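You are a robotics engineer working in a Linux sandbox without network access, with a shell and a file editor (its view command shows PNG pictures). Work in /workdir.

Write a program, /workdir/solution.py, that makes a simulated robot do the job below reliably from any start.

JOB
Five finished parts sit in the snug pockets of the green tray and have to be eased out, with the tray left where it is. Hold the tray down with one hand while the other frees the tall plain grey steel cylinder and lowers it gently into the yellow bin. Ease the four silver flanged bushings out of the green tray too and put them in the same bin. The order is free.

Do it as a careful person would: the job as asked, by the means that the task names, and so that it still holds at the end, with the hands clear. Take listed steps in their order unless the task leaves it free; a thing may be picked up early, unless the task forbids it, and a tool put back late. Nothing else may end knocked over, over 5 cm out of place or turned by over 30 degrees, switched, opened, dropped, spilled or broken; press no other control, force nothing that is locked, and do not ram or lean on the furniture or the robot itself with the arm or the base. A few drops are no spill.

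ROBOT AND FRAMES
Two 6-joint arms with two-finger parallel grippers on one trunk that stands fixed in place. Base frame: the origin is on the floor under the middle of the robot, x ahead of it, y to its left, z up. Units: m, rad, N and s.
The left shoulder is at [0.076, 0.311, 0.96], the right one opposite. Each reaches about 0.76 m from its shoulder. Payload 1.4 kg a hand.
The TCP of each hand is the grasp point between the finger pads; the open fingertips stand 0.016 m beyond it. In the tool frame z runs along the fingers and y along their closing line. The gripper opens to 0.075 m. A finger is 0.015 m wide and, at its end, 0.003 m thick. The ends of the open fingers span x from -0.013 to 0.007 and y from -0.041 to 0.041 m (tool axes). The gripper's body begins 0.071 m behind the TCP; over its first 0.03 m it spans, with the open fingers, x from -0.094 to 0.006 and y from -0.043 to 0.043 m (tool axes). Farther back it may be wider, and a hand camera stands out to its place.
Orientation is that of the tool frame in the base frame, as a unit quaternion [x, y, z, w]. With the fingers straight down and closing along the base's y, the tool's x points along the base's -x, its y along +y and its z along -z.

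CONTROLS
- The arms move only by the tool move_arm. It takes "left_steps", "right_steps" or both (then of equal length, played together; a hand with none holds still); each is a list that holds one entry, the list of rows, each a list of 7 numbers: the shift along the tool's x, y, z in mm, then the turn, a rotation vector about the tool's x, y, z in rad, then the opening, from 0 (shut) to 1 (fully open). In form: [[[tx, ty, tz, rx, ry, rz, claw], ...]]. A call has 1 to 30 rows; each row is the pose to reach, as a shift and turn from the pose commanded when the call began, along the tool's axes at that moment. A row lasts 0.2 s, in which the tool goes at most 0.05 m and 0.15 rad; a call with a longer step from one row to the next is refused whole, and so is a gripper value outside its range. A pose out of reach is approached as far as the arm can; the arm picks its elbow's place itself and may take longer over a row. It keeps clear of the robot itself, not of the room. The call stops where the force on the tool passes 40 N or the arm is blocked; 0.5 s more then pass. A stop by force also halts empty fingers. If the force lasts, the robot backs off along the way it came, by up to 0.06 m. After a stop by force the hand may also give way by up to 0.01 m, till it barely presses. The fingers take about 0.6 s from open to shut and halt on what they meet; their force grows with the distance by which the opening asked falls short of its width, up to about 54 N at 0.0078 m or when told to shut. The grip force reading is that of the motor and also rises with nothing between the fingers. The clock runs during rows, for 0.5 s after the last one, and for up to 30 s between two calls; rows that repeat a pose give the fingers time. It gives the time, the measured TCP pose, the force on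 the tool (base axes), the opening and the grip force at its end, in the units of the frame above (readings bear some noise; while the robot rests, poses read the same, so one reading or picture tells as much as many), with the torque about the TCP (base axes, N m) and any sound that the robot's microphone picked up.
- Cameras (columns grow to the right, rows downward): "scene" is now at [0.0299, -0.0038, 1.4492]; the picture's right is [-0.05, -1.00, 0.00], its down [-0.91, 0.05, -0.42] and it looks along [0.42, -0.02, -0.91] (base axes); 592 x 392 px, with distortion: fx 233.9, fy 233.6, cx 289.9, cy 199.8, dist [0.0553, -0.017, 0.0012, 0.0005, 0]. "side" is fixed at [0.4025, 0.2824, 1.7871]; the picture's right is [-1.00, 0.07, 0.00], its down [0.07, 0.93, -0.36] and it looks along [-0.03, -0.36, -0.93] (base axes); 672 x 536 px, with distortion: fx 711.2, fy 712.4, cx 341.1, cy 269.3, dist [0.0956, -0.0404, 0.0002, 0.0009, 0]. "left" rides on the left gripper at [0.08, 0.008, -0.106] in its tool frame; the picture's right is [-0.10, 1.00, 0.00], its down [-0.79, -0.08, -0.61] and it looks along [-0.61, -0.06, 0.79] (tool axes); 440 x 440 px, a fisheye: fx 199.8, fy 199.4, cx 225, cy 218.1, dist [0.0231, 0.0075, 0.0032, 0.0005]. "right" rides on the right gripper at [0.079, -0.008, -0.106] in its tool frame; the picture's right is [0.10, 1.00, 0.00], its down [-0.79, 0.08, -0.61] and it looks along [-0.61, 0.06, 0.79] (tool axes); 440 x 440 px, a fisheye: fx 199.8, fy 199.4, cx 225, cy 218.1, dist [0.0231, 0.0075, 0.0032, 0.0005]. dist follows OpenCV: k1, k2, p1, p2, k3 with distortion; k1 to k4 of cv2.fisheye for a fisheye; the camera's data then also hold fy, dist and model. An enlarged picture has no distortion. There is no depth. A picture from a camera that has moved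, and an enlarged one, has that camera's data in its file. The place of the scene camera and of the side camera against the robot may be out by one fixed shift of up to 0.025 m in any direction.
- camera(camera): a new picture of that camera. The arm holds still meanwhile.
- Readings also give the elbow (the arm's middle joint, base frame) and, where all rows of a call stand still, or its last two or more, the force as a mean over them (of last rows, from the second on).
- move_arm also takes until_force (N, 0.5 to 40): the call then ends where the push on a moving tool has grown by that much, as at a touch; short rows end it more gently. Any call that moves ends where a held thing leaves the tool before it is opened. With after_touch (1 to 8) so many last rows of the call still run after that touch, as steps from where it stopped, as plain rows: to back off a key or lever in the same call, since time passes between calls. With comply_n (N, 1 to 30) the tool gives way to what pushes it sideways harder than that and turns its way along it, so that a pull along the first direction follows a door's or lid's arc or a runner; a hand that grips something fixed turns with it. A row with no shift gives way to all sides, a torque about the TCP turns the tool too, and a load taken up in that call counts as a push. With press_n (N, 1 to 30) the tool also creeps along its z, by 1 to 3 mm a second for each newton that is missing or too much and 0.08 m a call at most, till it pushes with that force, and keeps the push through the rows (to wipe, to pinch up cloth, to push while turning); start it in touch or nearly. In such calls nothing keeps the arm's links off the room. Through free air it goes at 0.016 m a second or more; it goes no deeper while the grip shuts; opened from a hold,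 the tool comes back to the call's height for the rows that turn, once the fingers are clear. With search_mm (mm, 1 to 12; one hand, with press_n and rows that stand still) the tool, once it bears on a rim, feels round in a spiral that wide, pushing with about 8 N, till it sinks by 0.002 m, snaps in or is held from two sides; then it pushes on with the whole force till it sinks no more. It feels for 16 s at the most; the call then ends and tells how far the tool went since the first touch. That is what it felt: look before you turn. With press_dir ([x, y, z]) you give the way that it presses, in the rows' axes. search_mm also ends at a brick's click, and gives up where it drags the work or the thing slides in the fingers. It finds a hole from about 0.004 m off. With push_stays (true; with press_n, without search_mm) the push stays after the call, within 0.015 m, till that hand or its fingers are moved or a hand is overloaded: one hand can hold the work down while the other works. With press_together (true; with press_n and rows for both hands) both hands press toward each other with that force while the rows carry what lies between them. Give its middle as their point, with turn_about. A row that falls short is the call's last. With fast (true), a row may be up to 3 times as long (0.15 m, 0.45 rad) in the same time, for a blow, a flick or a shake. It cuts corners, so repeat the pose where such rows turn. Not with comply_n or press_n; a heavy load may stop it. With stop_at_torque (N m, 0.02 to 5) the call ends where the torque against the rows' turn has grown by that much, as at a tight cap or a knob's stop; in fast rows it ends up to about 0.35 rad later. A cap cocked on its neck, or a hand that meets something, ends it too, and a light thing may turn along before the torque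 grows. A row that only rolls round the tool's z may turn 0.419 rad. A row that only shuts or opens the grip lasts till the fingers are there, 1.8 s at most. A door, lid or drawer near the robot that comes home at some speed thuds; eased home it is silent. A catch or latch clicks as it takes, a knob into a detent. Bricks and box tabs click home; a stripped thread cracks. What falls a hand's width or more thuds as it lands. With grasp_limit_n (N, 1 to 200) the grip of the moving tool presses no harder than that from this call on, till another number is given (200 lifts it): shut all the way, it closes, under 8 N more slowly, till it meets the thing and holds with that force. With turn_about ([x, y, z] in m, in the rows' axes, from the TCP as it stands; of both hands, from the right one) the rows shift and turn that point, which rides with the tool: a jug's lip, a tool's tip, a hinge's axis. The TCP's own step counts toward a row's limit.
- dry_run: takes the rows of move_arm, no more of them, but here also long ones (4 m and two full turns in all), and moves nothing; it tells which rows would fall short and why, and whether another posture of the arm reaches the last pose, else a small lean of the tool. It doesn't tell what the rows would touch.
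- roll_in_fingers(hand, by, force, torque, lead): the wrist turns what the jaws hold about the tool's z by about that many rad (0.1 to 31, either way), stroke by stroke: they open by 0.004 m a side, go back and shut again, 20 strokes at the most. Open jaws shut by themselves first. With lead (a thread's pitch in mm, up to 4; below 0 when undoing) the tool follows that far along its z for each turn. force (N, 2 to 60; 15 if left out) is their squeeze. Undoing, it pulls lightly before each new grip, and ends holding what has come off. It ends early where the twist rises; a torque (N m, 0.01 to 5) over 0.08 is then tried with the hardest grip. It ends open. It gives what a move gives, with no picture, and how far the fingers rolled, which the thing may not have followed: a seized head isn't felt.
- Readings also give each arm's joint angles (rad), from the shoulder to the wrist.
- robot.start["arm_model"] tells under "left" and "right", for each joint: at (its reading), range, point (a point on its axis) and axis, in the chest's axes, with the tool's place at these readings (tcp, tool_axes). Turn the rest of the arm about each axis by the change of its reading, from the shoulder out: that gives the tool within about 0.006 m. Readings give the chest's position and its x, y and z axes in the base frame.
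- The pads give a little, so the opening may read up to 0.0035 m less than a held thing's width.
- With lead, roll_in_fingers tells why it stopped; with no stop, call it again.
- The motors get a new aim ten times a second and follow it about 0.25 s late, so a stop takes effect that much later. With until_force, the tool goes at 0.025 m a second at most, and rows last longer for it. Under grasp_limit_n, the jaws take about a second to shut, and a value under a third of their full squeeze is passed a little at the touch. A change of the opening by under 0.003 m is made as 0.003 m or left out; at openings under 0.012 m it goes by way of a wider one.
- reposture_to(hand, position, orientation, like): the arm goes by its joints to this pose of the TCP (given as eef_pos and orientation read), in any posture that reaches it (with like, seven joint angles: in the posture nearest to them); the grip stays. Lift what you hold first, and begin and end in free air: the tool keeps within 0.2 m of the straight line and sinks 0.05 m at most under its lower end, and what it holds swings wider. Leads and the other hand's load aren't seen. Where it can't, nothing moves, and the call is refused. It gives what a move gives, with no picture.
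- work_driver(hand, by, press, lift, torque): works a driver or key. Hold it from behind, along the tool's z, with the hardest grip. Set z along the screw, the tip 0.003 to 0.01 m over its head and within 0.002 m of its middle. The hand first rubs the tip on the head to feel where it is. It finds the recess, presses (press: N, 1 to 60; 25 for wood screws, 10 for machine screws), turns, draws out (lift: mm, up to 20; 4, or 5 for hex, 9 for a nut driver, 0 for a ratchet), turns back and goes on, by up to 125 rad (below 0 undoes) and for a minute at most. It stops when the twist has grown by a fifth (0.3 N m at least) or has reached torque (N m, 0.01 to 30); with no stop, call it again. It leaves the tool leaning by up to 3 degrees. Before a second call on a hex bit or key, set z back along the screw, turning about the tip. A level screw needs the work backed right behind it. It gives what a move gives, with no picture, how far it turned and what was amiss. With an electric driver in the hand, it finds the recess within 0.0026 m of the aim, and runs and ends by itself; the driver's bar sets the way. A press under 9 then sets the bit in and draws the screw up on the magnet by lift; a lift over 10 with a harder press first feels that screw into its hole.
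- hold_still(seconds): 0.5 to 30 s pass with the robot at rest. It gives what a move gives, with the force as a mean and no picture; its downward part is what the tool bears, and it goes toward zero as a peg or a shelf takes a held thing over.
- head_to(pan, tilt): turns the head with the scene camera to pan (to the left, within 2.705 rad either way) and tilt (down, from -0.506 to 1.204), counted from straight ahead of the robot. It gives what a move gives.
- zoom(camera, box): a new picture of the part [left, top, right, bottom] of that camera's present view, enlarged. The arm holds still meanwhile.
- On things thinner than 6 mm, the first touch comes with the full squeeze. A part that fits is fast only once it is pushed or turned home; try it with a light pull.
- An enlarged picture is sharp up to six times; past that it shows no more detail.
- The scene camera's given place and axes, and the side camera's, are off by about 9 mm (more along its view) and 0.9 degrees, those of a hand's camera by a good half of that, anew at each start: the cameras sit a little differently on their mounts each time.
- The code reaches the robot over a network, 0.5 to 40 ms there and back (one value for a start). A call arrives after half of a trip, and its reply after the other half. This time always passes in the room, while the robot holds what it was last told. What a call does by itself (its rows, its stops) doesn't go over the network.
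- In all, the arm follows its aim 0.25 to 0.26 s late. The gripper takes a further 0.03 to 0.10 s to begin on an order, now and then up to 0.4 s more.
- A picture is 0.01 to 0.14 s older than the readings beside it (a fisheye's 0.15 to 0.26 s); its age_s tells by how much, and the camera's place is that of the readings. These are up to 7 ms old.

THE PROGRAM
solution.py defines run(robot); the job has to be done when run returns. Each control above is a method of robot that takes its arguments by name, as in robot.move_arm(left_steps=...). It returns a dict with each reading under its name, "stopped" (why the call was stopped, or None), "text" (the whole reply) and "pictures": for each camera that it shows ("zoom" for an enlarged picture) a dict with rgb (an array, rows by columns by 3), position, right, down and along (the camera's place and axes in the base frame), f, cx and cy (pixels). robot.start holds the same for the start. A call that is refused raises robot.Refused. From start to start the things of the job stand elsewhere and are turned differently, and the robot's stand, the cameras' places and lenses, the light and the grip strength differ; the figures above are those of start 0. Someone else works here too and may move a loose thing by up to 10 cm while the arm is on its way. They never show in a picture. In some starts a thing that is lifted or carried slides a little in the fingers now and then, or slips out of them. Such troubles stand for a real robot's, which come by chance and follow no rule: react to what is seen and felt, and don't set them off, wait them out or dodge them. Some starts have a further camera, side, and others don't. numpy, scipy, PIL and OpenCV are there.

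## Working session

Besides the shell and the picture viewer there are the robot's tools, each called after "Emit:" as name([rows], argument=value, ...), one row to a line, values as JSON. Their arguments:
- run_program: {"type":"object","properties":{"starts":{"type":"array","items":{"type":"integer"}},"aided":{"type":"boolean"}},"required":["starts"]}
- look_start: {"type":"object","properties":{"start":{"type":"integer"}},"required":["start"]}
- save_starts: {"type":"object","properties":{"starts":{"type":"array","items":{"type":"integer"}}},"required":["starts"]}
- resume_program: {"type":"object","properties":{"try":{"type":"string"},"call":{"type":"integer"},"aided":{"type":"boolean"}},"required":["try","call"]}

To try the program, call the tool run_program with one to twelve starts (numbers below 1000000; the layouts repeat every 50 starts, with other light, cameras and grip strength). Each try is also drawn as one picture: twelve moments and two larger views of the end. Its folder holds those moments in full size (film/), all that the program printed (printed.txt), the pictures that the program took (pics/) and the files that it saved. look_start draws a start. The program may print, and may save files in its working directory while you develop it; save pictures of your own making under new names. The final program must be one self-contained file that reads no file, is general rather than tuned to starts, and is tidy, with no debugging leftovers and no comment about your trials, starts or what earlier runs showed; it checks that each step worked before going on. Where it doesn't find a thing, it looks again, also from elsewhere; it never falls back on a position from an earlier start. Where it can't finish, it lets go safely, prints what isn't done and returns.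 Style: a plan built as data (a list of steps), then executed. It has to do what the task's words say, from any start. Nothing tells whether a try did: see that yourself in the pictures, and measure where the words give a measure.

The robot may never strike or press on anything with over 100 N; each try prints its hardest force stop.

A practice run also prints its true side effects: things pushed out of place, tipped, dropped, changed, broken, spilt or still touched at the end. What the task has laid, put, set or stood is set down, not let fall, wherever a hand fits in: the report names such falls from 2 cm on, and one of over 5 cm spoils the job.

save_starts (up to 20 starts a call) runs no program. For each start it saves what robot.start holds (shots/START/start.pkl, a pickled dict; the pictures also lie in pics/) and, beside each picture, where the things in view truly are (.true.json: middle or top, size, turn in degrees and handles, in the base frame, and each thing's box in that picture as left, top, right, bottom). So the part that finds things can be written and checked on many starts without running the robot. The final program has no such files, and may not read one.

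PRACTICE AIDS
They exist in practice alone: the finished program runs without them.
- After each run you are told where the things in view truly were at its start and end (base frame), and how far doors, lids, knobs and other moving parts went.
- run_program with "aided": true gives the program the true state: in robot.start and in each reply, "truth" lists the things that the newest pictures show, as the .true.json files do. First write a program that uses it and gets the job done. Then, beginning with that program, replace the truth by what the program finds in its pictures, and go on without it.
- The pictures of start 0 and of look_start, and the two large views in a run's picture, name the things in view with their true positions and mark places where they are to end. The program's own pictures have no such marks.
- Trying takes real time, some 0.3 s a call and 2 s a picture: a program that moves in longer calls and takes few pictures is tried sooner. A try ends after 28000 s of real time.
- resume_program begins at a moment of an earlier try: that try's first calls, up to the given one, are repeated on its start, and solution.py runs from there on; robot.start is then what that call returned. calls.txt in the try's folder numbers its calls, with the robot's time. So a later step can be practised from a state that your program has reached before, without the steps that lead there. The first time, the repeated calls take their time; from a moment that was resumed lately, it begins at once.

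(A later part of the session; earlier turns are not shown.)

```bash
cd /workdir/src; cat p2_vision.py
```

```text
# ------------------------------------------------------------------ seeing

Sighting = namedtuple("Sighting", "pose cover matched share")
Hunch = namedtuple("Hunch", "score middle axis")
LIKELY = 0.4                               # the score in one view from which a hunch is worth a closer look
AGREED = {CYLINDER: 0.41, BUSHING: 0.34}   # the score in several views from which it is taken for the part


def ramp(value, low, high):
    return np.clip((value - low) / (high - low), 0, 1)


def sample(image, pixels):
    flat = np.float32(pixels).reshape(len(pixels), -1, 2)
    values = cv2.remap(image, flat[..., 0], flat[..., 1], cv2.INTER_LINEAR, borderMode=cv2.BORDER_REPLICATE)
    return values.reshape(pixels.shape[:-1] + image.shape[2:])


def along_lines(lines, step):
    """Evenly spread points on line segments, and the direction at each."""
    points, directions = [], []
    for a, b in np.array(lines, float):
        count = max(1, round(norm(b - a) / step))
        points += [a + (b - a) * (i + 0.5) / count for i in range(count)]
        directions += [unit(b - a)] * count
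    return np.array(points), np.array(directions)


def behind(points, balls):
    """Whether points are hidden from the origin by any of these balls (x, y, z, radius)."""
    abreast = unit(points) @ balls[:, :3].T
    nearest = abreast.clip(0, norm(points, axis=-1, keepdims=True))
    return (nearest * (2 * abreast - nearest) > np.abs(balls ** 2 @ [1, 1, 1, -1])).any(-1)


def carry_balls(pose, balls):
    return np.c_[carry(pose, balls[:, :3]), balls[:, 3]]


class Picture:
    """A picture with its lens. Its methods take points in the camera's frame."""

    def __init__(self, camera, data):
        self.camera, self.data = camera, data
        self.rgb = np.float32(data["rgb"])
        axes = Rotation.from_matrix(np.array([data["right"], data["down"], data["along"]]).T)
        self.pose = frame(data["position"], axes.as_matrix())
        self.joints = self.mount = self.gap = None
        self.screens = np.zeros((0, 4))   # balls round the robot and the parts
        self.cargo = np.zeros((0, 4))     # those round the parts, in the tray's frame

    def shade(self):
        return np.log(self.rgb + 12)

    def brightness(self):
        return np.log(self.rgb @ np.float32([0.3, 0.5, 0.2]) + 15)

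    def glitter(self):
        return cv2.morphologyEx(cv2.GaussianBlur(self.brightness, (0, 0), 1.0), cv2.MORPH_GRADIENT, np.ones((5, 5)))

    def green(self):
        r, g, b = cv2.split(cv2.GaussianBlur(self.rgb, (0, 0), 1.0))
        return ramp((g - np.maximum(r, b)) / (g + 20), 0.04, 0.1)

    def yellow(self):
        r, g, b = cv2.split(cv2.GaussianBlur(self.rgb, (0, 0), 1.0))
        not_orange = ramp((g - b) / (np.abs(r - b) + 1), 0.46, 0.56)
        return ramp((np.minimum(r, g) - b) / (np.maximum(r, g) + 20), 0.19, 0.27) * not_orange

    def features(self):
        """The direction of edges, as a vector of twice their angle, and where tray or bin show."""
        dx, dy = (cv2.Sobel(cv2.GaussianBlur(self.shade, (0, 0), 0.7), -1, *order) / 8 for order in ((1, 0), (0, 1)))
        strength = (dx * dx + dy * dy).sum(2, keepdims=True)
        edges = vec((dx * dx - dy * dy).sum(2), 2 * (dx * dy).sum(2)) / (strength + 0.004)
        vivid = ramp(self.rgb[..., 1] - self.rgb[..., 2], 55, 80)   # steel that mirrors the bin is duller
        plastic = np.maximum(self.green, self.yellow * vivid)
        return np.float32(np.dstack([cv2.GaussianBlur(edges, (0, 0), 0.7), plastic]))

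    def pixels(self, points):
        x, y, z = points[..., 0], points[..., 1], points[..., 2]
        if self.data.get("model") == "fisheye":
            r = np.maximum(np.hypot(x, y), 1e-9)
            angle = np.arctan2(r, z)
            scale = angle * np.polyval([*self.data["dist"][::-1], 1], angle * angle) / r
            x, y = x * scale, y * scale
        else:
            x, y = x / np.maximum(z, 1e-3), y / np.maximum(z, 1e-3)
            if self.data.get("model") == "radial":
                k1, k2, p1, p2, k3 = self.data["dist"]
                r2 = np.minimum(x * x + y * y, 3)
                scale = 1 + r2 * (k1 + r2 * (k2 + r2 * k3))
                x, y = (x * scale + 2 * p1 * x * y + p2 * (r2 + 2 * x * x),
                        y * scale + p1 * (r2 + 2 * y * y) + 2 * p2 * x * y)
        return vec(self.data["f"] * x + self.data["cx"], self.data.get("fy", self.data["f"]) * y + self.data["cy"])

    def covers(self, pixels):
        """Whether pixels lie well within the picture's frame and a fisheye's circle."""
        circle = 1.145 * self.data["f"] if self.data.get("model") == "fisheye" else np.inf
        framed = ((pixels > 3) & (pixels < np.array(self.rgb.shape[1::-1]) - 4)).all(-1)
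        return framed & (norm(pixels - [self.data["cx"], self.data["cy"]], axis=-1) < circle)

    def shows(self, points):
        """Whether points are in the picture and not behind the robot or a part."""
        return self.covers(self.pixels(points)) & (unit(points)[..., 2] > 0.42) & ~behind(points, self.screens)

    def crossings(self, pose, points, directions):
        """Pixels of points on a thing's edges, and the direction across each edge."""
        pixels = self.pixels(carry(pose, points))
        along = unit(self.pixels(carry(pose, points + 1e-3 * directions)) - pixels)
        return pixels, along[..., ::-1] * [1, -1]


Edges = namedtuple("Edges", "picture points targets normals weights shown")


def fit_edges(pose, find_edges, spans, leeway, blur=0.4):
    """Moves a pose until its edges lie on those that find_edges(pose, span) finds, in ever narrower spans."""
    def misses(x):
        return np.concatenate([((e.picture.pixels(carry(pose @ nudge(x), e.points)) - e.targets) * e.normals).sum(1)
                               for e in edges])

    def penalties(x):
        miss = misses(x) / max(blur, span * 0.15)
        return np.r_[0.4 * weights * np.sign(miss) * np.sqrt(np.log1p(miss * miss)), x / leeway]

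    x = np.zeros(6)
    for span in spans:
        edges = find_edges(pose @ nudge(x), span)
        weights = np.concatenate([e.weights for e in edges])
        fit = least_squares(penalties, x, x_scale=[0.001] * 3 + [0.01] * 3, max_nfev=20)
        x = fit.x
    matched = ((weights > 0.3) & (np.abs(misses(x)) < 2.25 * blur)).sum()
    visible = sum(e.shown.sum() for e in edges)
    cover = inv(fit.jac[:-6].T @ fit.jac[:-6] + 25 * np.eye(6)) + np.diag(np.square([0.0003] * 3 + [0.002] * 3))
    return Sighting(pose @ nudge(x), cover, matched, matched / max(visible, 1))


RIDGE_ENDS = (-0.021, 0.021)
TRAY_RIDGES = along_lines(
    [[(i * PITCH, j * PITCH + d, TRAY[2]) for d in RIDGE_ENDS] for i in range(-2, 3) for j in (-0.5, 0.5)]
    + [[((i + 0.5) * PITCH + d, j * PITCH, TRAY[2]) for d in RIDGE_ENDS] for i in range(-2, 2) for j in (-1, 0, 1)],
    0.0047)


def mirrored(corner):
    return [np.multiply(corner, (x, y, 1)) for x, y in ((1, -1), (1, 1), (-1, 1), (-1, -1))]


def loop(points):
    return [*itertools.pairwise(points + points[:1])]


TOP, BASE = mirrored(TRAY * [0.5, 0.5, 1]), mirrored(TRAY * [0.5, 0.5, 0])
TRAY_FACES = ConvexHull(TOP + BASE).equations
TRAY_EDGES = along_lines([*loop(TOP), *loop(BASE), *zip(TOP, BASE)], 0.006)
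RIM, FOOT = mirrored(BIN_RIM), mirrored(BIN_FOOT)
NOTCH = [(-BIN_NOTCH[0], *RIM[0][1:]), BIN_NOTCH * (-1, 1, 1), BIN_NOTCH, (BIN_NOTCH[0], *RIM[0][1:])]
BIN_FACES = ConvexHull(RIM + FOOT).equations
BIN_EDGES = along_lines([*itertools.pairwise(RIM + NOTCH), *loop(FOOT),
                         *(np.stack([RIM, FOOT], 1) * (0.988, 0.992, 1))], 0.007)


def pierce(faces, eye, through):
    """Where sight lines enter and leave a convex hull, in shares of the way to these points."""
    slopes = (through - eye) @ faces[:, :3].T + 1e-12
    shares = -(eye @ faces[:, :3].T + faces[:, 3]) / slopes
    return np.where(slopes < 0, shares, 0).max(1), np.where(slopes > 0, shares, np.inf).min(1)


def hits_tray(eye, through):
    """Whether sight lines, given in the tray's frame, meet it."""
    return np.less(*pierce(TRAY_FACES, eye, through))


def hits_bin(eye, through, beyond=True):
    """Whether sight lines, given in the bin's frame, meet its walls or floor before, or also beyond, these points."""
    def open_at(share):
        x, y, z = (eye + share[:, None] * (through - eye)).T
        in_notch = (y < 0) & (np.abs(x) < BIN_NOTCH[0]) & (z > BIN_NOTCH[2])
        return (share <= 0) | (share > (np.inf if beyond else 0.97)) | (z > BIN[2] - 1e-6) | in_notch

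    enter, leave = pierce(BIN_FACES, eye, through)
    return (enter < leave) & ~(open_at(enter) & open_at(leave))


def outline(edges, hits, pose):
    """Points and directions of the edges that bound a thing in a view, and a step of 1 mm outward at each."""
    points, directions = edges
    eye = inv(pose)[:3, 3]
    aside = 0.001 * unit(np.cross(points - eye, directions))
    outward = 1.0 * hits(eye, points - 2 * aside) - hits(eye, points + 2 * aside)
    rim = np.flatnonzero(outward) if outward.any() else [0]
    return points[rim], directions[rim], aside[rim] * outward[rim, None]


def outline_edges(picture, pose, span, colour, bounds):
    """The border of a colour, sought within span mm of an outline."""
    points, directions, aside = bounds
    pixels, normals = picture.crossings(pose, points, directions)
    per_mm = ((picture.pixels(carry(pose, points + aside)) - pixels) * normals).sum(1)[:, None]
    normals = normals * np.sign(per_mm)
    steps = np.linspace(-1, 1, 61) * np.maximum(span * np.abs(per_mm), 2)

    def read(image, shift):
        return sample(image, pixels[:, None] + (steps + shift)[..., None] * normals[:, None])

    contrast = norm(read(picture.rgb, -0.8) - read(picture.rgb, 0.8), axis=-1)
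    response = contrast * (read(colour, -2.5) - read(colour, 3.5))
    return strongest(picture, pose, points, pixels, normals, steps, (response - 5) / 25)


def bin_edges(picture, pose, span):
    return outline_edges(picture, pose, span, picture.yellow, outline(BIN_EDGES, hits_bin, pose))


def bin_missing(picture, pose):
    """Whether the colours on both sides of its outline show that the bin is not at this pose."""
    points, _, aside = outline(BIN_EDGES, hits_bin, pose)
    probes = np.vstack([points - 15 * aside, points + 15 * aside])
    shown = picture.shows(carry(pose, probes))
    wrong = (sample(picture.yellow, picture.pixels(carry(pose, probes))) > 0.5) != hits_bin(inv(pose)[:3, 3], probes)
    return (wrong & shown).sum() > 12 + 0.25 * shown.sum()


def tray_edges(picture, pose, span):
    """The bright tops of the tray's walls, sought within span mm of the pose; in wide spans, its outline."""
    border = outline_edges(picture, pose, span, picture.green, outline(TRAY_EDGES, hits_tray, pose)) if span > 4 else []
    if span > 6:
        return border
    points, directions = TRAY_RIDGES
    pixels, normals = picture.crossings(pose, points, directions)
    beside = picture.pixels(carry(pose, points + 1e-3 * directions[:, [1, 0, 2]]))
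    per_mm = np.abs(((beside - pixels) * normals).sum(1))[:, None]
    steps = np.linspace(-1, 1, 41) * np.maximum(span * per_mm, 1.5)

    def read(image, shift=0.0):
        return sample(image, pixels[:, None] + (steps + shift)[..., None] * normals[:, None])

    top = (read(picture.brightness, 0.75 * per_mm) + read(picture.brightness, -0.75 * per_mm)) / 2
    flanks = [(top - read(picture.brightness, side * np.maximum(1.5 * per_mm + 1.3, 2))).clip(0) for side in (1, -1)]
    response = np.sqrt(flanks[0] * flanks[1]) * read(picture.green)
    uncovered = (sample(picture.yellow, pixels) < 0.5) & ~behind(carry(pose, points), carry_balls(pose, picture.cargo))
    return strongest(picture, pose, points, pixels, normals, steps, (response - 0.04) / 0.12, uncovered) + border


def strongest(picture, pose, points, pixels, normals, steps, response, uncovered=True):
    best, rows, shown = response.argmax(1), np.arange(len(points)), picture.shows(carry(pose, points)) & uncovered
    targets = pixels + normals * steps[rows, best, None]
    weights = response[rows, best].clip(0, 1) * (best % (steps.shape[1] - 1) > 0) * shown * picture.covers(targets)
    return [Edges(picture, points, targets, normals, weights, shown)]


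Look = namedtuple("Look", "extent level colour hits edges spans blur")
LOOKS = {"tray": Look(0.15, 0.012, "green", hits_tray, tray_edges, (20, 14, 10, 7, 5, 3, 2), 0.45),
         "bin": Look(0.23, 0.06, "yellow", hits_bin, bin_edges, (30, 18, 10, 6, 4), 0.7)}


def guesses(picture, name, pose, reach, turns, count, apart=0.018):
    """Poses within reach of this one, shifted and turned on the bench, whose silhouette has the thing's colour."""
    look, cell = LOOKS[name], 0.004
    half = int(look.extent / cell)
    own, wide = (np.arange(-n, n + 1) * cell for n in (half, half + int(reach / cell)))
    ground = carry(pose, lattice(wide, wide, [look.level])).reshape(len(wide), -1, 3)
    colour = sample(getattr(picture, look.colour), picture.pixels(ground))
    evidence = np.float32((2 * colour - 0.7) * picture.shows(ground))
    scores = []
    for angle in turns:
        inside = look.hits(inv(pose)[:3, 3] @ turn(UP * angle), lattice(own, own, [look.level]) @ turn(UP * angle))
        outside = cell * cv2.distanceTransform(np.uint8(~inside).reshape(len(own), -1), cv2.DIST_L2, 5)
        template = np.interp(outside, [0, 0.014, 0.025, 0.035], [1, -1, -1, 0])
        scores.append(cv2.matchTemplate(evidence, np.float32(template), cv2.TM_CCORR))
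    scores, found = np.ravel(scores), []
    places = lattice(turns, wide[half:-half], wide[half:-half])
    for _ in range(count):
        angle, x, y = place = places[scores.argmax()]
        scores[norm((places - place) * [0.06, 1, 1], axis=1) < apart] = -np.inf
        found.append(pose @ frame([x, y, 0], turn(UP * angle)))
    return found


def sight(picture, name, poses, least=45, share=0.6, play=0.002):
    """The best fit of the tray or the bin from one of these poses; None if too few edges match or leave more play."""
    look, leeway = LOOKS[name], np.array([0.03, 0.03, 0.015, 0.05, 0.05, 0.2])
    fits = [fit_edges(pose, functools.partial(look.edges, picture), look.spans, leeway, look.blur) for pose in poses]
    best = max(fits, key=lambda fit: fit.matched * fit.share)
    pinned = np.linalg.eigvalsh(inv(best.cover)[:2, :2])[0] > play ** -2
    return best if pinned and best.matched >= least and best.share >= share else None


def disc(radius):
    points = lattice(*[np.linspace(-radius, radius, 13)] * 2, [0])
    return points[norm(points, axis=1) <= radius]


def walled_off(eye, spot):
    """The share of a part at this spot that the bin hides from an eye; both in the bin's frame."""
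    foot = vec(*spot[:2], 0.01)
    patch = foot + disc(0.03)
    return hits_bin(eye, patch[~hits_bin(foot, patch, beyond=False)], beyond=False).mean()


def bare(picture, patches):
    """Which of these patches of the bench show nothing but bench, tray or bin."""
    pixels = picture.pixels(patches)
    brightness, green, yellow = (sample(image, pixels) for image in (picture.brightness, picture.green, picture.yellow))
    unknown = green + yellow < 0.3
    odd = unknown & (np.abs(brightness - np.median(brightness[unknown])) > 0.55)
    return (odd | ~picture.shows(patches)).mean(1) < 0.04


def pocket_contents(views):
    """The pocket of the cylinder and those of the bushings, from (picture, tray pose) pairs."""
    def average(image, points, hidden_by=None):
        values = []
        for picture, pose in views:
            seen = carry(pose, points)
            clear = picture.shows(seen)
            if hidden_by is not None:
                axis = carry(pose, hidden_by + vec(0, 0, np.linspace(0.015, tall.height, 5)))
                clear &= norm(np.cross(unit(seen)[:, None], axis), axis=-1).min(1) > tall.radius
            values += list(sample(getattr(picture, image), picture.pixels(seen))[clear])
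        return np.mean(values) if len(values) > 20 else 1.0

    tall = UPRIGHT[CYLINDER]
    column = np.vstack([disc(0.014) + UP * z for z in (0.01, 0.025, tall.height)])
    cylinder = min(POCKETS, key=lambda p: average("green", p + column) + average("glitter", p + column))
    return cylinder, [p for p in POCKETS if average("green", p + disc(0.017) + UP * 0.008, cylinder) < 0.5]


@functools.cache
def part_edges(kind):
    """Points and directions of a part's edges and skin, and their weights as seen from each elevation over x."""
    def ring(radius, z):
        around = np.linspace(0, 2 * np.pi, int(8 + radius / 0.001))
        return [*itertools.pairwise(vec(radius * np.cos(around), radius * np.sin(around), z))] if radius else []

    (widest, foot, _), top = kind.drums[0], kind.drums[-1][2]
    lines, skin = ring(widest, foot) + ring(kind.bore, foot) + ring(kind.bore, top), ring(widest - 0.004, foot)[::3]
    for radius, low, high in kind.drums:
        lines += ring(radius, high) + [[(0, y, low), (0, y, high)] for y in (-radius, radius)]
        skin += ring(radius - 0.003, high)[::3] + [[(radius, 0, low), (radius, 0, high)]]
    points, directions = along_lines(lines + skin, 0.004)
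    on_edge = np.arange(len(points)) < len(along_lines(lines, 0.004)[0])
    elevation = np.radians(np.arange(-90, 91, 5))[:, None, None]
    rays = points + vec(np.cos(elevation), 0, np.sin(elevation)) * np.arange(0.001, 0.04, 0.001)[:, None, None]
    off_axis, heights = norm(rays[..., :2], axis=-1), rays[..., 2]
    seen = ~np.any([(off_axis < radius - 2e-4) & (heights > low + 1e-5) & (heights < high - 1e-5)
                    for radius, low, high in kind.drums], axis=(0, 2))
    weights = vec(seen & on_edge, seen & on_edge, seen & ~on_edge)
    return points, directions, weights / weights.sum(1, keepdims=True)


def part_template(picture, kind, middles, axes):
    """Pixels of a part at each of these poses, and the features that speak for it there."""
    points, directions, weights = part_edges(kind)
    toward_eye = unit(-middles)
    aside = unit(np.cross(axes, toward_eye))
    poses = frame(middles, np.stack([np.cross(aside, axes), aside, axes], -1))
    pixels, normals = picture.crossings(poses, points, directions)
    elevation = np.degrees(np.arcsin((axes * toward_eye).sum(1).clip(-1, 1)))
    weights = weights[np.round(elevation / 5 + 18).astype(int)]
    x, y = normals[..., 0], normals[..., 1]
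    edges = vec(x * x - y * y, 2 * x * y, 0)
    grain = (edges * weights).sum(1, keepdims=True)   # what any set of parallel lines would match
    return pixels, ((edges - grain) / np.sqrt(1 - (grain ** 2).sum(2, keepdims=True)) - 0.4 * UP) * weights


def likeness(views, kind, middles, axes):
    """How well a part at each of these poses fits the (picture, camera pose) pairs."""
    total = 0
    for picture, camera in views:
        pixels, wanted = part_template(picture, kind, carry(inv(camera), middles), axes @ camera[:3, :3])
        total = total + (sample(picture.features, pixels) * wanted).sum((1, 2))
    return total / len(views)


def part_hunches(view, kind, middles, count, alike=-1.0):
    """The likeliest poses at these middles in one view; at one spot, their axes are less alike than that cosine."""
    picture, camera = view
    z, around = np.linspace(1, -1, 160), 2.39996 * np.arange(160)
    axes = vec(np.sqrt(1 - z * z) * np.cos(around), np.sqrt(1 - z * z) * np.sin(around), z)[:80 * len(kind.drums)]
    centre = carry(inv(camera), middles.mean(0))
    pixels, wanted = part_template(picture, kind, centre, axes @ camera[:3, :3])
    steps = np.round(pixels - picture.pixels(centre)).astype(int)
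    reach, places, scores = np.abs(steps).max(), picture.pixels(carry(inv(camera), middles)), []
    features = np.pad(picture.features, [(reach, reach), (reach, reach), (0, 0)])
    for (columns, rows), values in zip(np.swapaxes(steps, 1, 2) + reach, wanted):
        template = np.zeros((2 * reach + 1, 2 * reach + 1, 3), np.float32)
        np.add.at(template, (rows, columns), values)
        scores.append(sample(cv2.dilate(cv2.matchTemplate(features, template, cv2.TM_CCORR), np.ones((3, 3))), places))
    scores, found = np.array(scores), []
    for _ in range(count):
        axis, middle = np.unravel_index(scores.argmax(), scores.shape)
        scores[np.ix_(axes @ axes[axis] >= alike, norm(middles - middles[middle], axis=1) < 0.012)] = -np.inf
        found.append(refine_part([view], kind, middles[middle], axes[axis], 0.002 * np.eye(3), 0.2))
    return found


def refine_part(views, kind, middle, axis, shift, sway):
    """The best fit near a pose; the rows of shift, and sway, set the first steps."""
    dice = np.random.default_rng(0)
    middles, axes = np.array([middle]), np.array([axis])
    for scale in np.geomspace(1, 0.04, 12):
        parents = dice.integers(len(middles), size=400)
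        middles = np.vstack([middles, middles[parents] + scale * dice.normal(size=(400, len(shift))) @ shift])
        axes = np.vstack([axes, unit(axes[parents] + scale * sway * dice.normal(size=(400, 3)))])
        scores = likeness(views, kind, middles, axes)
        keep = np.argsort(-scores)[:20]
        middles, axes = middles[keep], axes[keep]
    return Hunch(scores.max(), middles[0], axes[0])


def places_round(spot, half):
    return spot + lattice(*[np.arange(-half, half, 0.002)] * 2, [0])


def agreed_hunch(views, kind, spot):
    """The pose near a spot that fits several views best."""
    fits = []
    for view in views:
        shifts = np.vstack([0.002 * np.eye(3), 0.01 * unit(spot - view[1][:3, 3])])
        fits += [refine_part(views, kind, hunch.middle, hunch.axis, shifts, 0.15)
                 for hunch in part_hunches(view, kind, places_round(spot, 0.03), 4, alike=0.8)]
    return max(fits, key=lambda hunch: hunch.score)


def finger_edges(hand, gap):
    """Edges of the fingers that the hand's own camera sees, in the tool's frame."""
    finger = [[(7, 2.45, 15), (7, 7.4, -12.5)], [(7, 7.4, -12.5), (7, 21.45, -46)], [(-8.1, 0.1, 12), (-17.9, 0.1, 0)],
              [(-17.9, 0.1, 0), (-40.1, 1.6, -25)]] + [[(6, 0.2, 16), (6, 1.4, 16)]] * 3
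    rack = [[(7, -30, -64), (7, -14, -64)], [(7, -35, -66), (7, -35, -72)]]
    return along_lines(np.vstack([(np.array(lines) / 1000 + [0, gap / 2, 0]) * [1, side, 1]
                                  for side, lines in ((SIDE[hand], finger + rack), (-SIDE[hand], finger))]), 0.003)


def camera_mount(pictures, nominal):
    """Where a hand's camera truly sits in the tool's frame, from its pictures of the open fingers."""
    points, directions = finger_edges(pictures[0].camera, pictures[0].gap)
    points, directions = carry(inv(nominal), points), directions @ nominal[:3, :3]

    def contrast(picture, pose, steps):
        pixels, normals = picture.crossings(pose, points, directions)
        starts = [(pixels + along * normals[:, ::-1] * [1, -1])[:, None] for along in (-1.5, 0, 1.5)]
        sides = [sum(sample(picture.shade, start + (steps + side)[:, None] * normals[:, None]) for start in starts)
                 for side in (-0.8, 0.8)]
        step = norm(sides[0] - sides[1], axis=-1) / 3
        return pixels, normals, step / (step + 0.25)

    def find_edges(pose, span):
        steps, found = np.linspace(-0.6, 0.6, 41) * span, []
        for picture in pictures:
            pixels, normals, response = contrast(picture, pose, steps)
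            found += strongest(picture, pose, points, pixels, normals, np.tile(steps, (len(points), 1)), response)
        return found

    shifts, score = lattice(range(-14, 15), range(-14, 15), range(-30, 31, 2)) / 1000, 0
    steps = np.arange(-70, 70.1, 0.5)
    for picture in pictures:
        pixels, normals, response = (a[::2] for a in contrast(picture, frame(), steps))
        response = gaussian_filter1d(maximum_filter1d(response, 5), 2)
        across = ((picture.pixels(points[::2] + shifts[:, None]) - pixels) * normals).sum(-1)
        score = score + response[np.arange(len(pixels)), np.searchsorted(steps[:-1], across - 0.25)].mean(1)
    leeway = np.array([1] * 3 + [0.015] * 3)
    fits = [fit_edges(frame(shifts[score.argmax()] + UP * depth), find_edges, (6.5, 4, 2.5), leeway)
            for depth in (0, -0.003, 0.003)]
    return nominal @ inv(max(fits, key=lambda fit: fit.matched).pose)
```

```bash
cd /workdir/src; cat p3_belief.py; cat ../dev/t48.py
```

```text
# ------------------------------------------------------------------ what the robot believes

@dataclass(eq=False)
class Part:
    kind: Kind
    on: str               # "tray", "bin", "bench", or the hand that holds it
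    middle: np.ndarray    # in the frame of that, like the axis
    axis: np.ndarray
    seated: bool = True   # it has not left its pocket
    lost: bool = False    # it is not known to be where it last was
    searches: int = 0     # made for it in vain

    @property
    def missing(self):
        return self.searches >= 2

    def footing(self):
        """The form in which it rests, and the frame under it."""
        rise = self.axis[2]
        if abs(rise) > 0.64:
            form = FLANGE_UP if rise < 0 and self.kind is BUSHING else UPRIGHT[self.kind]
            up = self.axis * np.sign(rise)
            lean = unit(np.cross(UP, up)) * np.arccos(min(up[2], 1))
            return form, frame(self.middle - up * form.height / 2, turn(lean))
        radius, low, high = self.kind.drums[0]
        up = unit(UP - rise * self.axis)
        axes = np.stack([self.axis, np.cross(up, self.axis), up], -1)
        return LYING[self.kind], frame(self.middle + self.axis * (low + high) / 2 - up * radius, axes)


class Belief:
    """One Kalman filter over the places of tray, bin and bench and the errors of arms and head."""

    ARM = [0.015] * 3 + [0.03] * 3 + [0.003] * 3      # joint offsets and a shift
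    SPREAD = {"left": ARM, "right": ARM, "scene": [0.018] * 3 + [0.015] * 3,
              "tray": [0.3, 0.3, 1.0], "bin": [0.3, 0.3, 1.0], "bench": [0.005]}

    def __init__(self):
        ends = np.cumsum([len(s) for s in self.SPREAD.values()])
        self.slot = {name: slice(end - len(s), end) for (name, s), end in zip(self.SPREAD.items(), ends)}
        self.state, self.cover, self.moved = np.zeros(ends[-1]), None, set()
        self.doubt_all()

    def of(self, name, state=None):
        return (self.state if state is None else state)[self.slot[name]]

    def thing(self, name, state=None):
        x, y, yaw = (0, 0, 0) if name == "bench" else self.of(name, state)
        return frame([x, y, BENCH_HEIGHT + self.of("bench", state)[0]], turn([0, 0, yaw]))

    def tool(self, hand, q, state=None):
        error = self.of(hand, state)
        return frame(error[6:]) @ chain(hand, q + error[:6])[0]

    def joints(self, hand, pose):
        error = self.of(hand)
        return angles(hand, frame(-error[6:]) @ pose) - error[:6]

    def balls(self, hand, q, gap):
        error = self.of(hand)
        centres, radii = arm_balls(hand, np.atleast_2d(q) + error[:6], gap)
        return centres + error[6:], radii

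    def camera(self, picture, state=None):
        if picture.camera == "scene":
            return picture.pose @ nudge(self.of("scene", state))
        return self.tool(picture.camera, picture.joints, state) @ picture.mount

    def doubt(self, name, spread):
        self.cover[self.slot[name], self.slot[name]] += np.diag(np.square(spread))

    def doubt_all(self):
        self.cover = np.diag(np.concatenate(list(self.SPREAD.values())) ** 2)

    def put(self, name, pose):
        """Forgets where a thing was and starts afresh from this pose."""
        self.of(name)[:] = pose[0, 3], pose[1, 3], np.arctan2(pose[1, 0], pose[0, 0])
        self.doubt(name, self.SPREAD[name])

    def learn(self, picture, name, sighting, gate=np.inf):
        """Takes in a thing's pose in a camera's frame, unless it is more surprising than the gate."""
        def miss(state):
            return offset(sighting.pose, inv(self.camera(picture, state)) @ self.thing(name, state))

        state = self.state
        for _ in range(2):
            here = miss(state)
            slope = np.array([miss(state + step) - here for step in np.eye(len(state)) * 1e-5]).T / 1e-5
            news = slope @ (state - self.state) - here
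            weight = inv(slope @ self.cover @ slope.T + sighting.cover)
            gain = self.cover @ slope.T @ weight
            state = self.state + gain @ news
        if news @ weight @ news > gate:
            return False
        cover = self.cover - gain @ slope @ self.cover
        self.state, self.cover = state, (cover + cover.T) / 2
        return True

    def learn_moved(self, picture, name, sighting):
        """Takes in a sighting of a thing at a new place, provided that it stands on the bench there."""
        state, cover = self.state.copy(), self.cover.copy()
        self.put(name, self.camera(picture) @ sighting.pose)
        if self.learn(picture, name, sighting, gate=40):
            self.moved.add(name)
            return True
        self.state, self.cover = state, cover
        return False


@dataclass
class Arm:
    joints: np.ndarray = None    # as read
    gap: float = FULL_OPENING    # as read
    aim: np.ndarray = None       # the pose last commanded
    opening: float = FULL_OPENING
    mount: np.ndarray = None     # the camera in the tool's frame
    load: float = 0.0            # downward force on the fingers; below zero while they press
    part: Part = None
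    grip: "Stance" = None        # in which it took that part
    stance: "Stance" = None      # where it last came down, till it has risen again


from v import *
F=frame(rotation=turn(UP*np.pi))
G=lattice(np.linspace(-0.055,0.055,12),[-0.1165,0.1165],np.linspace(0.08,0.115,8))
def vote(p,pose):
    eye=inv(pose)[:3,3]; P=carry(pose,G)
    want=1.0*hits_bin(eye,G)-hits_bin(eye*[-1,-1,1],G*[-1,-1,1])
    return (want*(2*sample(p.yellow,p.pixels(P))-1)*p.shows(P)).sum(), (np.abs(want)*p.shows(P)).sum()
for d in sorted(glob.glob('/workdir/runs/0[345]*/seen.pkl')):
    run=d.split('/')[-2]
    if run<'038': continue
    calls,seen=runlog(run); out=[]
    for cam in ('scene','left','right'):
        for e in [e for e in seen if e['name']=='bin' and e['ok'] and calls[e['call']-1][2]['camera']==cam][:1]:
            p=pic_of(calls,e['call'],e['screens'])
            a,b=[sight(p,'bin',[x],0,0,1e3) for x in (e['after'],e['after']@F)]
            out.append('%s %3d/%3d v %4.0f/%4.0f of %3d'%(cam[0],a.matched,b.matched,vote(p,a.pose)[0],vote(p,b.pose)[0],vote(p,a.pose)[1]))
    print(run[-3:],' | '.join(out),flush=True)
```

```bash
cd /workdir/src; cat p5_work.py | head -330
```

```text
# ------------------------------------------------------------------ moving and looking

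BRISK, STEADY, GENTLE, EASING = 0.035, 0.012, 0.004, 0.0025   # m a row
HELD_UP = 0.012                                               # m too high, from which a hand has met something
FINGER_BOX = [115, 125, 335, 345]                             # the fingers in a hand's picture
ERROR_DRIFT = np.repeat([0.004, 0.012, 0.002], 3)             # how an arm's errors change over a long move
HEAD_POSES = [(-0.05, 1.05), (0.4, 1.1), (-0.5, 1.05), (0.0, 0.8)]


def rest_pose(hand, wide=False):
    x, y, z, heading = (0.07, 0.53, 1.03, 1.5) if wide else (0.2, 0.46, 1.02, 0.8)
    return frame([x, y * SIDE[hand], z], attitude(heading * SIDE[hand], 0))


def square(middle, half):
    return middle + lattice([-half, half], [-half, half], [0])


def travel_length(a, b):
    step = offset(a, b)
    return max(norm(step[:3]), 0.3 * norm(step[3:]), 1e-6)


class Body:
    """Drives the arms and takes pictures, and keeps the belief up to date."""

    def __init__(self, robot):
        self.robot, self.belief, self.parts = robot, Belief(), []
        self.arms = {hand: Arm() for hand in SIDE}
        self.planner = Planner(self.belief, self.arms, self.parts)
        self.overview, self.attempted, self.surveyed = None, None, False
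        self.note(robot.start)
        for hand, arm in self.arms.items():
            arm.aim = chain(hand, arm.joints)[0]
            arm.mount = inv(arm.aim) @ Picture(hand, robot.start["pictures"][hand]).pose

    def note(self, reply):
        for hand, arm in self.arms.items():
            if f"{hand}_eef_pos" in reply:
                axes = Rotation.from_quat(reply[f"{hand}_orientation"]).as_matrix()
                arm.joints, arm.gap = angles(hand, frame(reply[f"{hand}_eef_pos"], axes)), reply[f"{hand}_finger_gap"]

    def call(self, control, **arguments):
        try:
            reply = getattr(self.robot, control)(**arguments)
        except self.robot.Refused as refusal:
            raise Setback(f"{control} was refused: {refusal}") from refusal
        self.note(reply)
        return reply

    def tool(self, hand):
        return self.belief.tool(hand, self.arms[hand].joints)

    def reposture(self, hand, pose):
        """Commands a pose outright, after which the rows of move_arm count from it."""
        self.call("reposture_to", hand=hand, position=pose[:3, 3].tolist(),
                  orientation=Rotation.from_matrix(pose[:3, :3]).as_quat().tolist())
        self.arms[hand].aim = pose

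    def command(self, hand, poses):
        """Plays commanded poses, one a row, and checks that the arm got there with what it held."""
        arm = self.arms[hand]
        steps = [offset(arm.aim, pose) * [1000, 1000, 1000, 1, 1, 1] for pose in poses]
        rows = [[*step.tolist(), arm.opening / FULL_OPENING] for step in steps]
        reply = self.call("move_arm", **{f"{hand}_steps": [rows]})
        arm.aim, part = poses[-1], arm.part
        trouble = reply["stopped"] or next((key for key in reply if "out of reach" in key), None)
        if part and arm.gap < 0.01:
            self.planner.transfer(part, "bench")
            part.lost, arm.part, self.attempted = True, None, None
        if trouble or part is not arm.part:
            arm.load = part.kind.weight if arm.part else 0.0
            self.settle()
            raise Setback(f"the {hand} arm stopped short: {trouble}" if part is arm.part
                          else f"the {part.kind.name} slipped out of the {hand} hand")

    def settle(self):
        """After a stop, which resets what both arms were told, tells them to stay where they are."""
        for hand, arm in self.arms.items():
            arm.aim = chain(hand, arm.joints)[0]
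            with contextlib.suppress(Setback):
                self.reposture(hand, chain(hand, resting_aim(hand, arm.joints, max(arm.load, 0.0)))[0])

    def drive(self, hand, corners, paces):
        """Moves through joint angles, leading the soft joints by what load and friction take away."""
        arm = self.arms[hand]
        track = [arm.joints]
        for corner, pace in zip(corners, np.broadcast_to(paces, len(corners))):
            line = chain(hand, np.linspace(track[-1], corner, 9))[0]
            rows = math.ceil(8 * max(itertools.starmap(travel_length, itertools.pairwise(line))) / pace)
            share = np.r_[0.3, 0.65, np.ones(rows), 0.65, 0.3] if pace > STEADY else np.ones(rows)
            track += list(track[-1] + (corner - track[-1]) * (share.cumsum() / share.sum())[:, None])
        self.belief.doubt(hand, ERROR_DRIFT * min(1.0, 0.15 + norm(track[-1] - track[0])))
        track, direction = np.array(track[1:]), np.clip(np.diff(track, axis=0) / 0.0006, -1, 1)
        sag = arm.load * compliance(hand, track)[0]
        aims = track - sag + friction(sag) * direction
        for rows in np.array_split(range(len(track)), math.ceil(len(track) / 21)):
            onset = min(8, math.ceil(travel_length(arm.aim, chain(hand, aims[rows[0]])[0]) / max(pace, 0.014)))
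            run_up = np.linspace(angles(hand, arm.aim), aims[rows[0]], onset + 1)[1:-1]
            q = np.vstack([run_up, aims[rows], aims[rows[-1]], resting_aim(hand, track[rows[-1]], arm.load)])
            q[:, 2] = q[:, 2].clip(BEND + 0.15)
            self.command(hand, chain(hand, q)[0])

    def slide(self, hand, pose, pace, first=np.inf):
        """Moves the tool along a straight line to its true pose, gathering pace from the first."""
        start = self.tool(hand)
        step = offset(start, pose)
        shares = np.linspace(0, 1, 2 + int(norm(step[:3]) / 0.02))[1:]
        corners = self.belief.joints(hand, np.array([start @ nudge(step * share) for share in shares]))
        self.drive(hand, corners.clip(JOINT_LOW - [0, 0, 0.15, 0.05, 0.1, 0.05], JOINT_HIGH + 0.05),
                   np.minimum(pace, first * 2.0 ** np.arange(len(corners))))

    def travel(self, hand, joints, wary=True):
        """Goes through free air, and looks round before it dips below the bin's rim."""
        arm = self.arms[hand]
        corners = self.planner.way(hand, joints)
        dips = np.flatnonzero(np.diff(1 * self.planner.low_near_bin(hand, np.vstack([arm.joints, corners]))) > 0)
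        for number, leg in enumerate(np.split(corners, dips)):
            if number and wary:
                self.watch()
            if len(leg):
                self.drive(hand, leg, BRISK * (0.7 if arm.part else 1))

    def bear(self, hand, load):
        """Takes up this weight where the fingers stand or, below zero, presses straight down."""
        arm = self.arms[hand]
        for arm.load in np.linspace(arm.load, load, 2 + int(abs(load - arm.load) / 4))[1:]:
            self.drive(hand, [arm.joints], GENTLE)

    def rise(self, hand):
        """Eases a hand straight up from where it came down."""
        arm = self.arms[hand]
        if arm.stance:
            top = (self.belief.thing(arm.stance.thing) @ arm.stance.pose)[2, 3] + arm.stance.rise
            if arm.load < 0:
                self.bear(hand, 0.0)
            self.slide(hand, raised(self.tool(hand), max(0, top - self.tool(hand)[2, 3])), STEADY, first=EASING)
            arm.stance = None

    def park(self, hand):
        self.rise(hand)
        joints = angles(hand, rest_pose(hand))
        if norm(joints - self.arms[hand].joints) > 0.1:
            self.travel(hand, joints, wary=False)

    def clear_hands(self):
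        for hand in sorted(SIDE, key=lambda hand: self.arms[hand].load < 0):
            self.park(hand)

    def set_fingers(self, hand, opening, rows=1):
        arm = self.arms[hand]
        if opening != arm.opening:
            arm.opening = opening
            self.command(hand, np.array([arm.aim] * rows))

    def picture(self, camera, box=None):
        reply = self.call("zoom", camera=camera, box=box) if box else self.call("camera", camera=camera)
        picture = Picture(camera, reply["pictures"]["zoom" if box else camera])
        if camera in self.arms:
            arm = self.arms[camera]
            picture.joints, picture.mount, picture.gap = arm.joints, arm.mount, arm.gap
        cargo = np.zeros((0, 4))
        for part in self.parts:
            if part.on != "bin" and not part.lost:
                (middle, axis), form = self.planner.place(part), UPRIGHT[part.kind]
                balls = [np.r_[middle + axis * form.height * share, form.width * 0.55] for share in (-0.1, 0.25)]
                cargo = np.vstack([cargo, *balls])
        arms = [self.belief.balls(hand, arm.joints, arm.gap) for hand, arm in self.arms.items()]
        screens = np.vstack([cargo, *(np.c_[centres[0], radii] for centres, radii in arms)])
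        screens = carry_balls(inv(self.belief.camera(picture)), screens) + [0, 0, 0, 0.002]
        picture.screens = screens[norm(screens[:, :3], axis=1) > screens[:, 3] + 0.03]
        picture.cargo = carry_balls(inv(self.belief.thing("tray")), cargo)
        return picture

    def close_up(self, picture, points, border=6):
        """An enlarged picture of these points of the room."""
        pixels = picture.pixels(carry(inv(self.belief.camera(picture)), points))
        limit = np.array(picture.rgb.shape[1::-1])
        box = np.r_[(pixels.min(0) - border).clip(0, limit - 20), (pixels.max(0) + border).clip(20, limit)]
        return self.picture(picture.camera, box.astype(int).tolist())

    def expected(self, picture, name):
        return inv(self.belief.camera(picture)) @ self.belief.thing(name)

    def observe(self, picture, name):
        """Learns from the tray or the bin in a picture; tells whether it was seen."""
        expected = self.expected(picture, name)
        stance = picture.camera in SIDE and self.arms[picture.camera].stance
        close_by = stance and stance.thing == name
        near = [expected] + ([] if close_by else guesses(picture, name, expected, 0.03, np.radians([-5, 0, 5]), 1))
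        play = 0.008 if close_by else 0.005 if picture.camera in SIDE else 0.003
        sighting = sight(picture, name, near, least=20, share=0.72, play=play)
        if sighting and self.belief.learn(picture, name, sighting, gate=45):
            return True
        far = [] if close_by else guesses(picture, name, expected, 0.125, np.radians(range(-40, 41, 8)), 5)
        unknown_cargo = name == "tray" and not self.parts   # which hides some of its edges
        sighting = sight(picture, name, near + far, share=0.5 if unknown_cargo else 0.6)
        if not sighting:
            return False
        return (self.belief.learn(picture, name, sighting, gate=45)
                or not close_by and sighting.share > 0.75 and self.belief.learn_moved(picture, name, sighting))

    def look(self, camera, *names):
        """Looks for these things; gives the names of those seen, and fails if one has been moved."""
        if camera == "scene":
            areas = [square(self.belief.thing(name)[:3, 3] + 0.03 * UP, 0.19) for name in names]
            picture = self.close_up(self.overview, np.vstack(areas))
        else:
            picture = self.picture(camera)
        self.belief.moved.clear()
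        seen = {name for name in names if self.observe(picture, name)}
        if self.belief.moved:
            raise Setback(f"the {self.belief.moved.pop()} has been moved")
        if "bin" in set(names) - seen and bin_missing(picture, self.expected(picture, "bin")):
            self.surveyed = False
            raise Setback("the bin is not where it was")
        return seen

    def watch(self):
        """Makes sure, by whichever camera sees them, that tray and bin still stand where they did."""
        any("bin" in self.look(camera, "tray", "bin") for camera in ("scene", "right", "left"))


# ------------------------------------------------------------------ finding the things

class Surveyor(Body):
    def __init__(self, robot):
        super().__init__(robot)
        self.finger_views, self.tray_views = {}, []

    def fold_back(self):
        """Raises the hands from where they stand and parks them, with pictures of the fingers on the way."""
        for hand, arm in self.arms.items():
            self.drive(hand, [np.where([0, 1, 1, 1, 0, 0], angles(hand, rest_pose(hand)), arm.joints)], BRISK)
            self.finger_views[hand] = [self.picture(hand, FINGER_BOX)]
            self.reposture(hand, rest_pose(hand))
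            self.finger_views[hand].append(self.picture(hand, FINGER_BOX))

    def find_from_head(self, name):
        """Examines all that has the colour of the tray or the bin; gives an enlarged picture of that, or None."""
        middle = self.expected(self.overview, "bench") @ frame([0.4, 0, 0])
        about_turn = frame(rotation=turn(UP * np.pi))
        for rough in guesses(self.overview, name, middle, 0.55, np.radians(range(0, 180, 10)), 3, apart=0.22):
            guess = self.belief.camera(self.overview) @ rough
            view = self.close_up(self.overview, square(guess[:3, 3] + 0.03 * UP, 0.18))
            poses = guesses(view, name, inv(self.belief.camera(view)) @ guess, 0.06, np.radians(range(0, 180, 4)), 4)
            sighting = sight(view, name, poses + [pose @ about_turn for pose in poses if name == "bin"])
            if sighting and name == "tray" and (inv(self.expected(view, name)) @ sighting.pose)[0, 0] < 0:
                sighting = sight(view, name, [sighting.pose @ about_turn])
            if sighting and self.belief.learn_moved(view, name, sighting):
                return view
        return None

    def find_things(self):
        """Finds tray and bin with the head's camera, turning the head and drawing the arms back if need be."""
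        for attempt, (pan, tilt) in enumerate(HEAD_POSES):
            for hand, arm in self.arms.items():
                if attempt == 1 and not arm.part:
                    self.reposture(hand, rest_pose(hand, wide=True))
            self.call("head_to", pan=pan, tilt=tilt)
            self.belief.doubt_all()
            self.overview = self.picture("scene")
            views = [self.find_from_head(name) for name in ("tray", "bin")]
            if all(views):
                self.tray_views = views[:1]
                self.planner.fence_off_background()
                self.find_bench_spots()
                return
        raise Setback("the tray and the bin are not both in sight")

    def find_bench_spots(self):
        """Bare spots of the bench beside and behind the tray, where a part can wait."""
        tray = self.belief.thing("tray")
        away = -np.sign(carry(inv(tray), np.zeros(3))[1])
        bin_at = (inv(tray) @ self.belief.thing("bin"))[0, 3]
        spots = lattice(np.arange(-0.1, abs(bin_at), 0.025), np.arange(-0.05, 0.11, 0.025), [0])
        spots = carry(tray, spots * [np.sign(bin_at), away, 1])
        patches = carry(inv(self.belief.camera(self.overview)), spots[:, None] + disc(0.045))
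        self.planner.bench_spots = spots[bare(self.overview, patches)] * [1, 1, 0]

    def overlook(self, hand, name):
        """Takes a hand over the tray or the bin; gives a picture in which it has seen that, or None."""
        arm, views = self.arms[hand], self.finger_views[hand]
        for joints in self.planner.viewpoints(hand, self.belief.thing(name)[:3, 3])[:7:3]:
            self.travel(hand, joints)
            if len(views) < 3:
                views.append(self.picture(hand, FINGER_BOX))
                arm.mount = camera_mount(views, arm.mount)
            picture = self.picture(hand)
            if self.observe(picture, name):
                return picture
        return None

    def count_parts(self):
        """Notes what is in which pocket, if the views of the tray so far show all five parts."""
        cylinder, bushings = pocket_contents([(view, self.expected(view, "tray")) for view in self.tray_views])
        if len(bushings) == 4:
            for kind, pocket in [(CYLINDER, cylinder)] + [(BUSHING, pocket) for pocket in bushings]:
                self.parts.append(Part(kind, "tray", pocket + UP * UPRIGHT[kind].height / 2, UP))

    def inspect(self):
        """Lets each hand look at tray and bin to learn its own errors, and finds the parts."""
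        for hand in sorted(SIDE, key=lambda hand: norm(self.belief.thing("tray")[:3, 3] - arm_base(hand))):
            picture = self.overlook(hand, "tray")
            if picture and not self.parts:
                self.tray_views.append(picture)
                self.count_parts()
            self.overlook(hand, "bin")
            self.park(hand)
        if not self.parts:
            raise Setback("the five parts are not all seen in the tray")

    def survey(self):
        """Finds everything, unless its place is known, and checks that nothing has moved meanwhile."""
        if not self.surveyed:
            self.clear_hands()
            self.find_things()
            self.inspect()
            self.watch()
            self.surveyed = True

    def hand_views(self, point):
        """Enlarged pictures of a point from each hand that gets over it, with the poses of their cameras."""
        views = []
        for hand in SIDE:
            self.set_fingers(hand, FULL_OPENING)
            for joints in self.planner.viewpoints(hand, point, close=True)[:1]:
                self.travel(hand, joints)
                picture = self.picture(hand)
                any(self.observe(picture, name) for name in LOOKS)
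```

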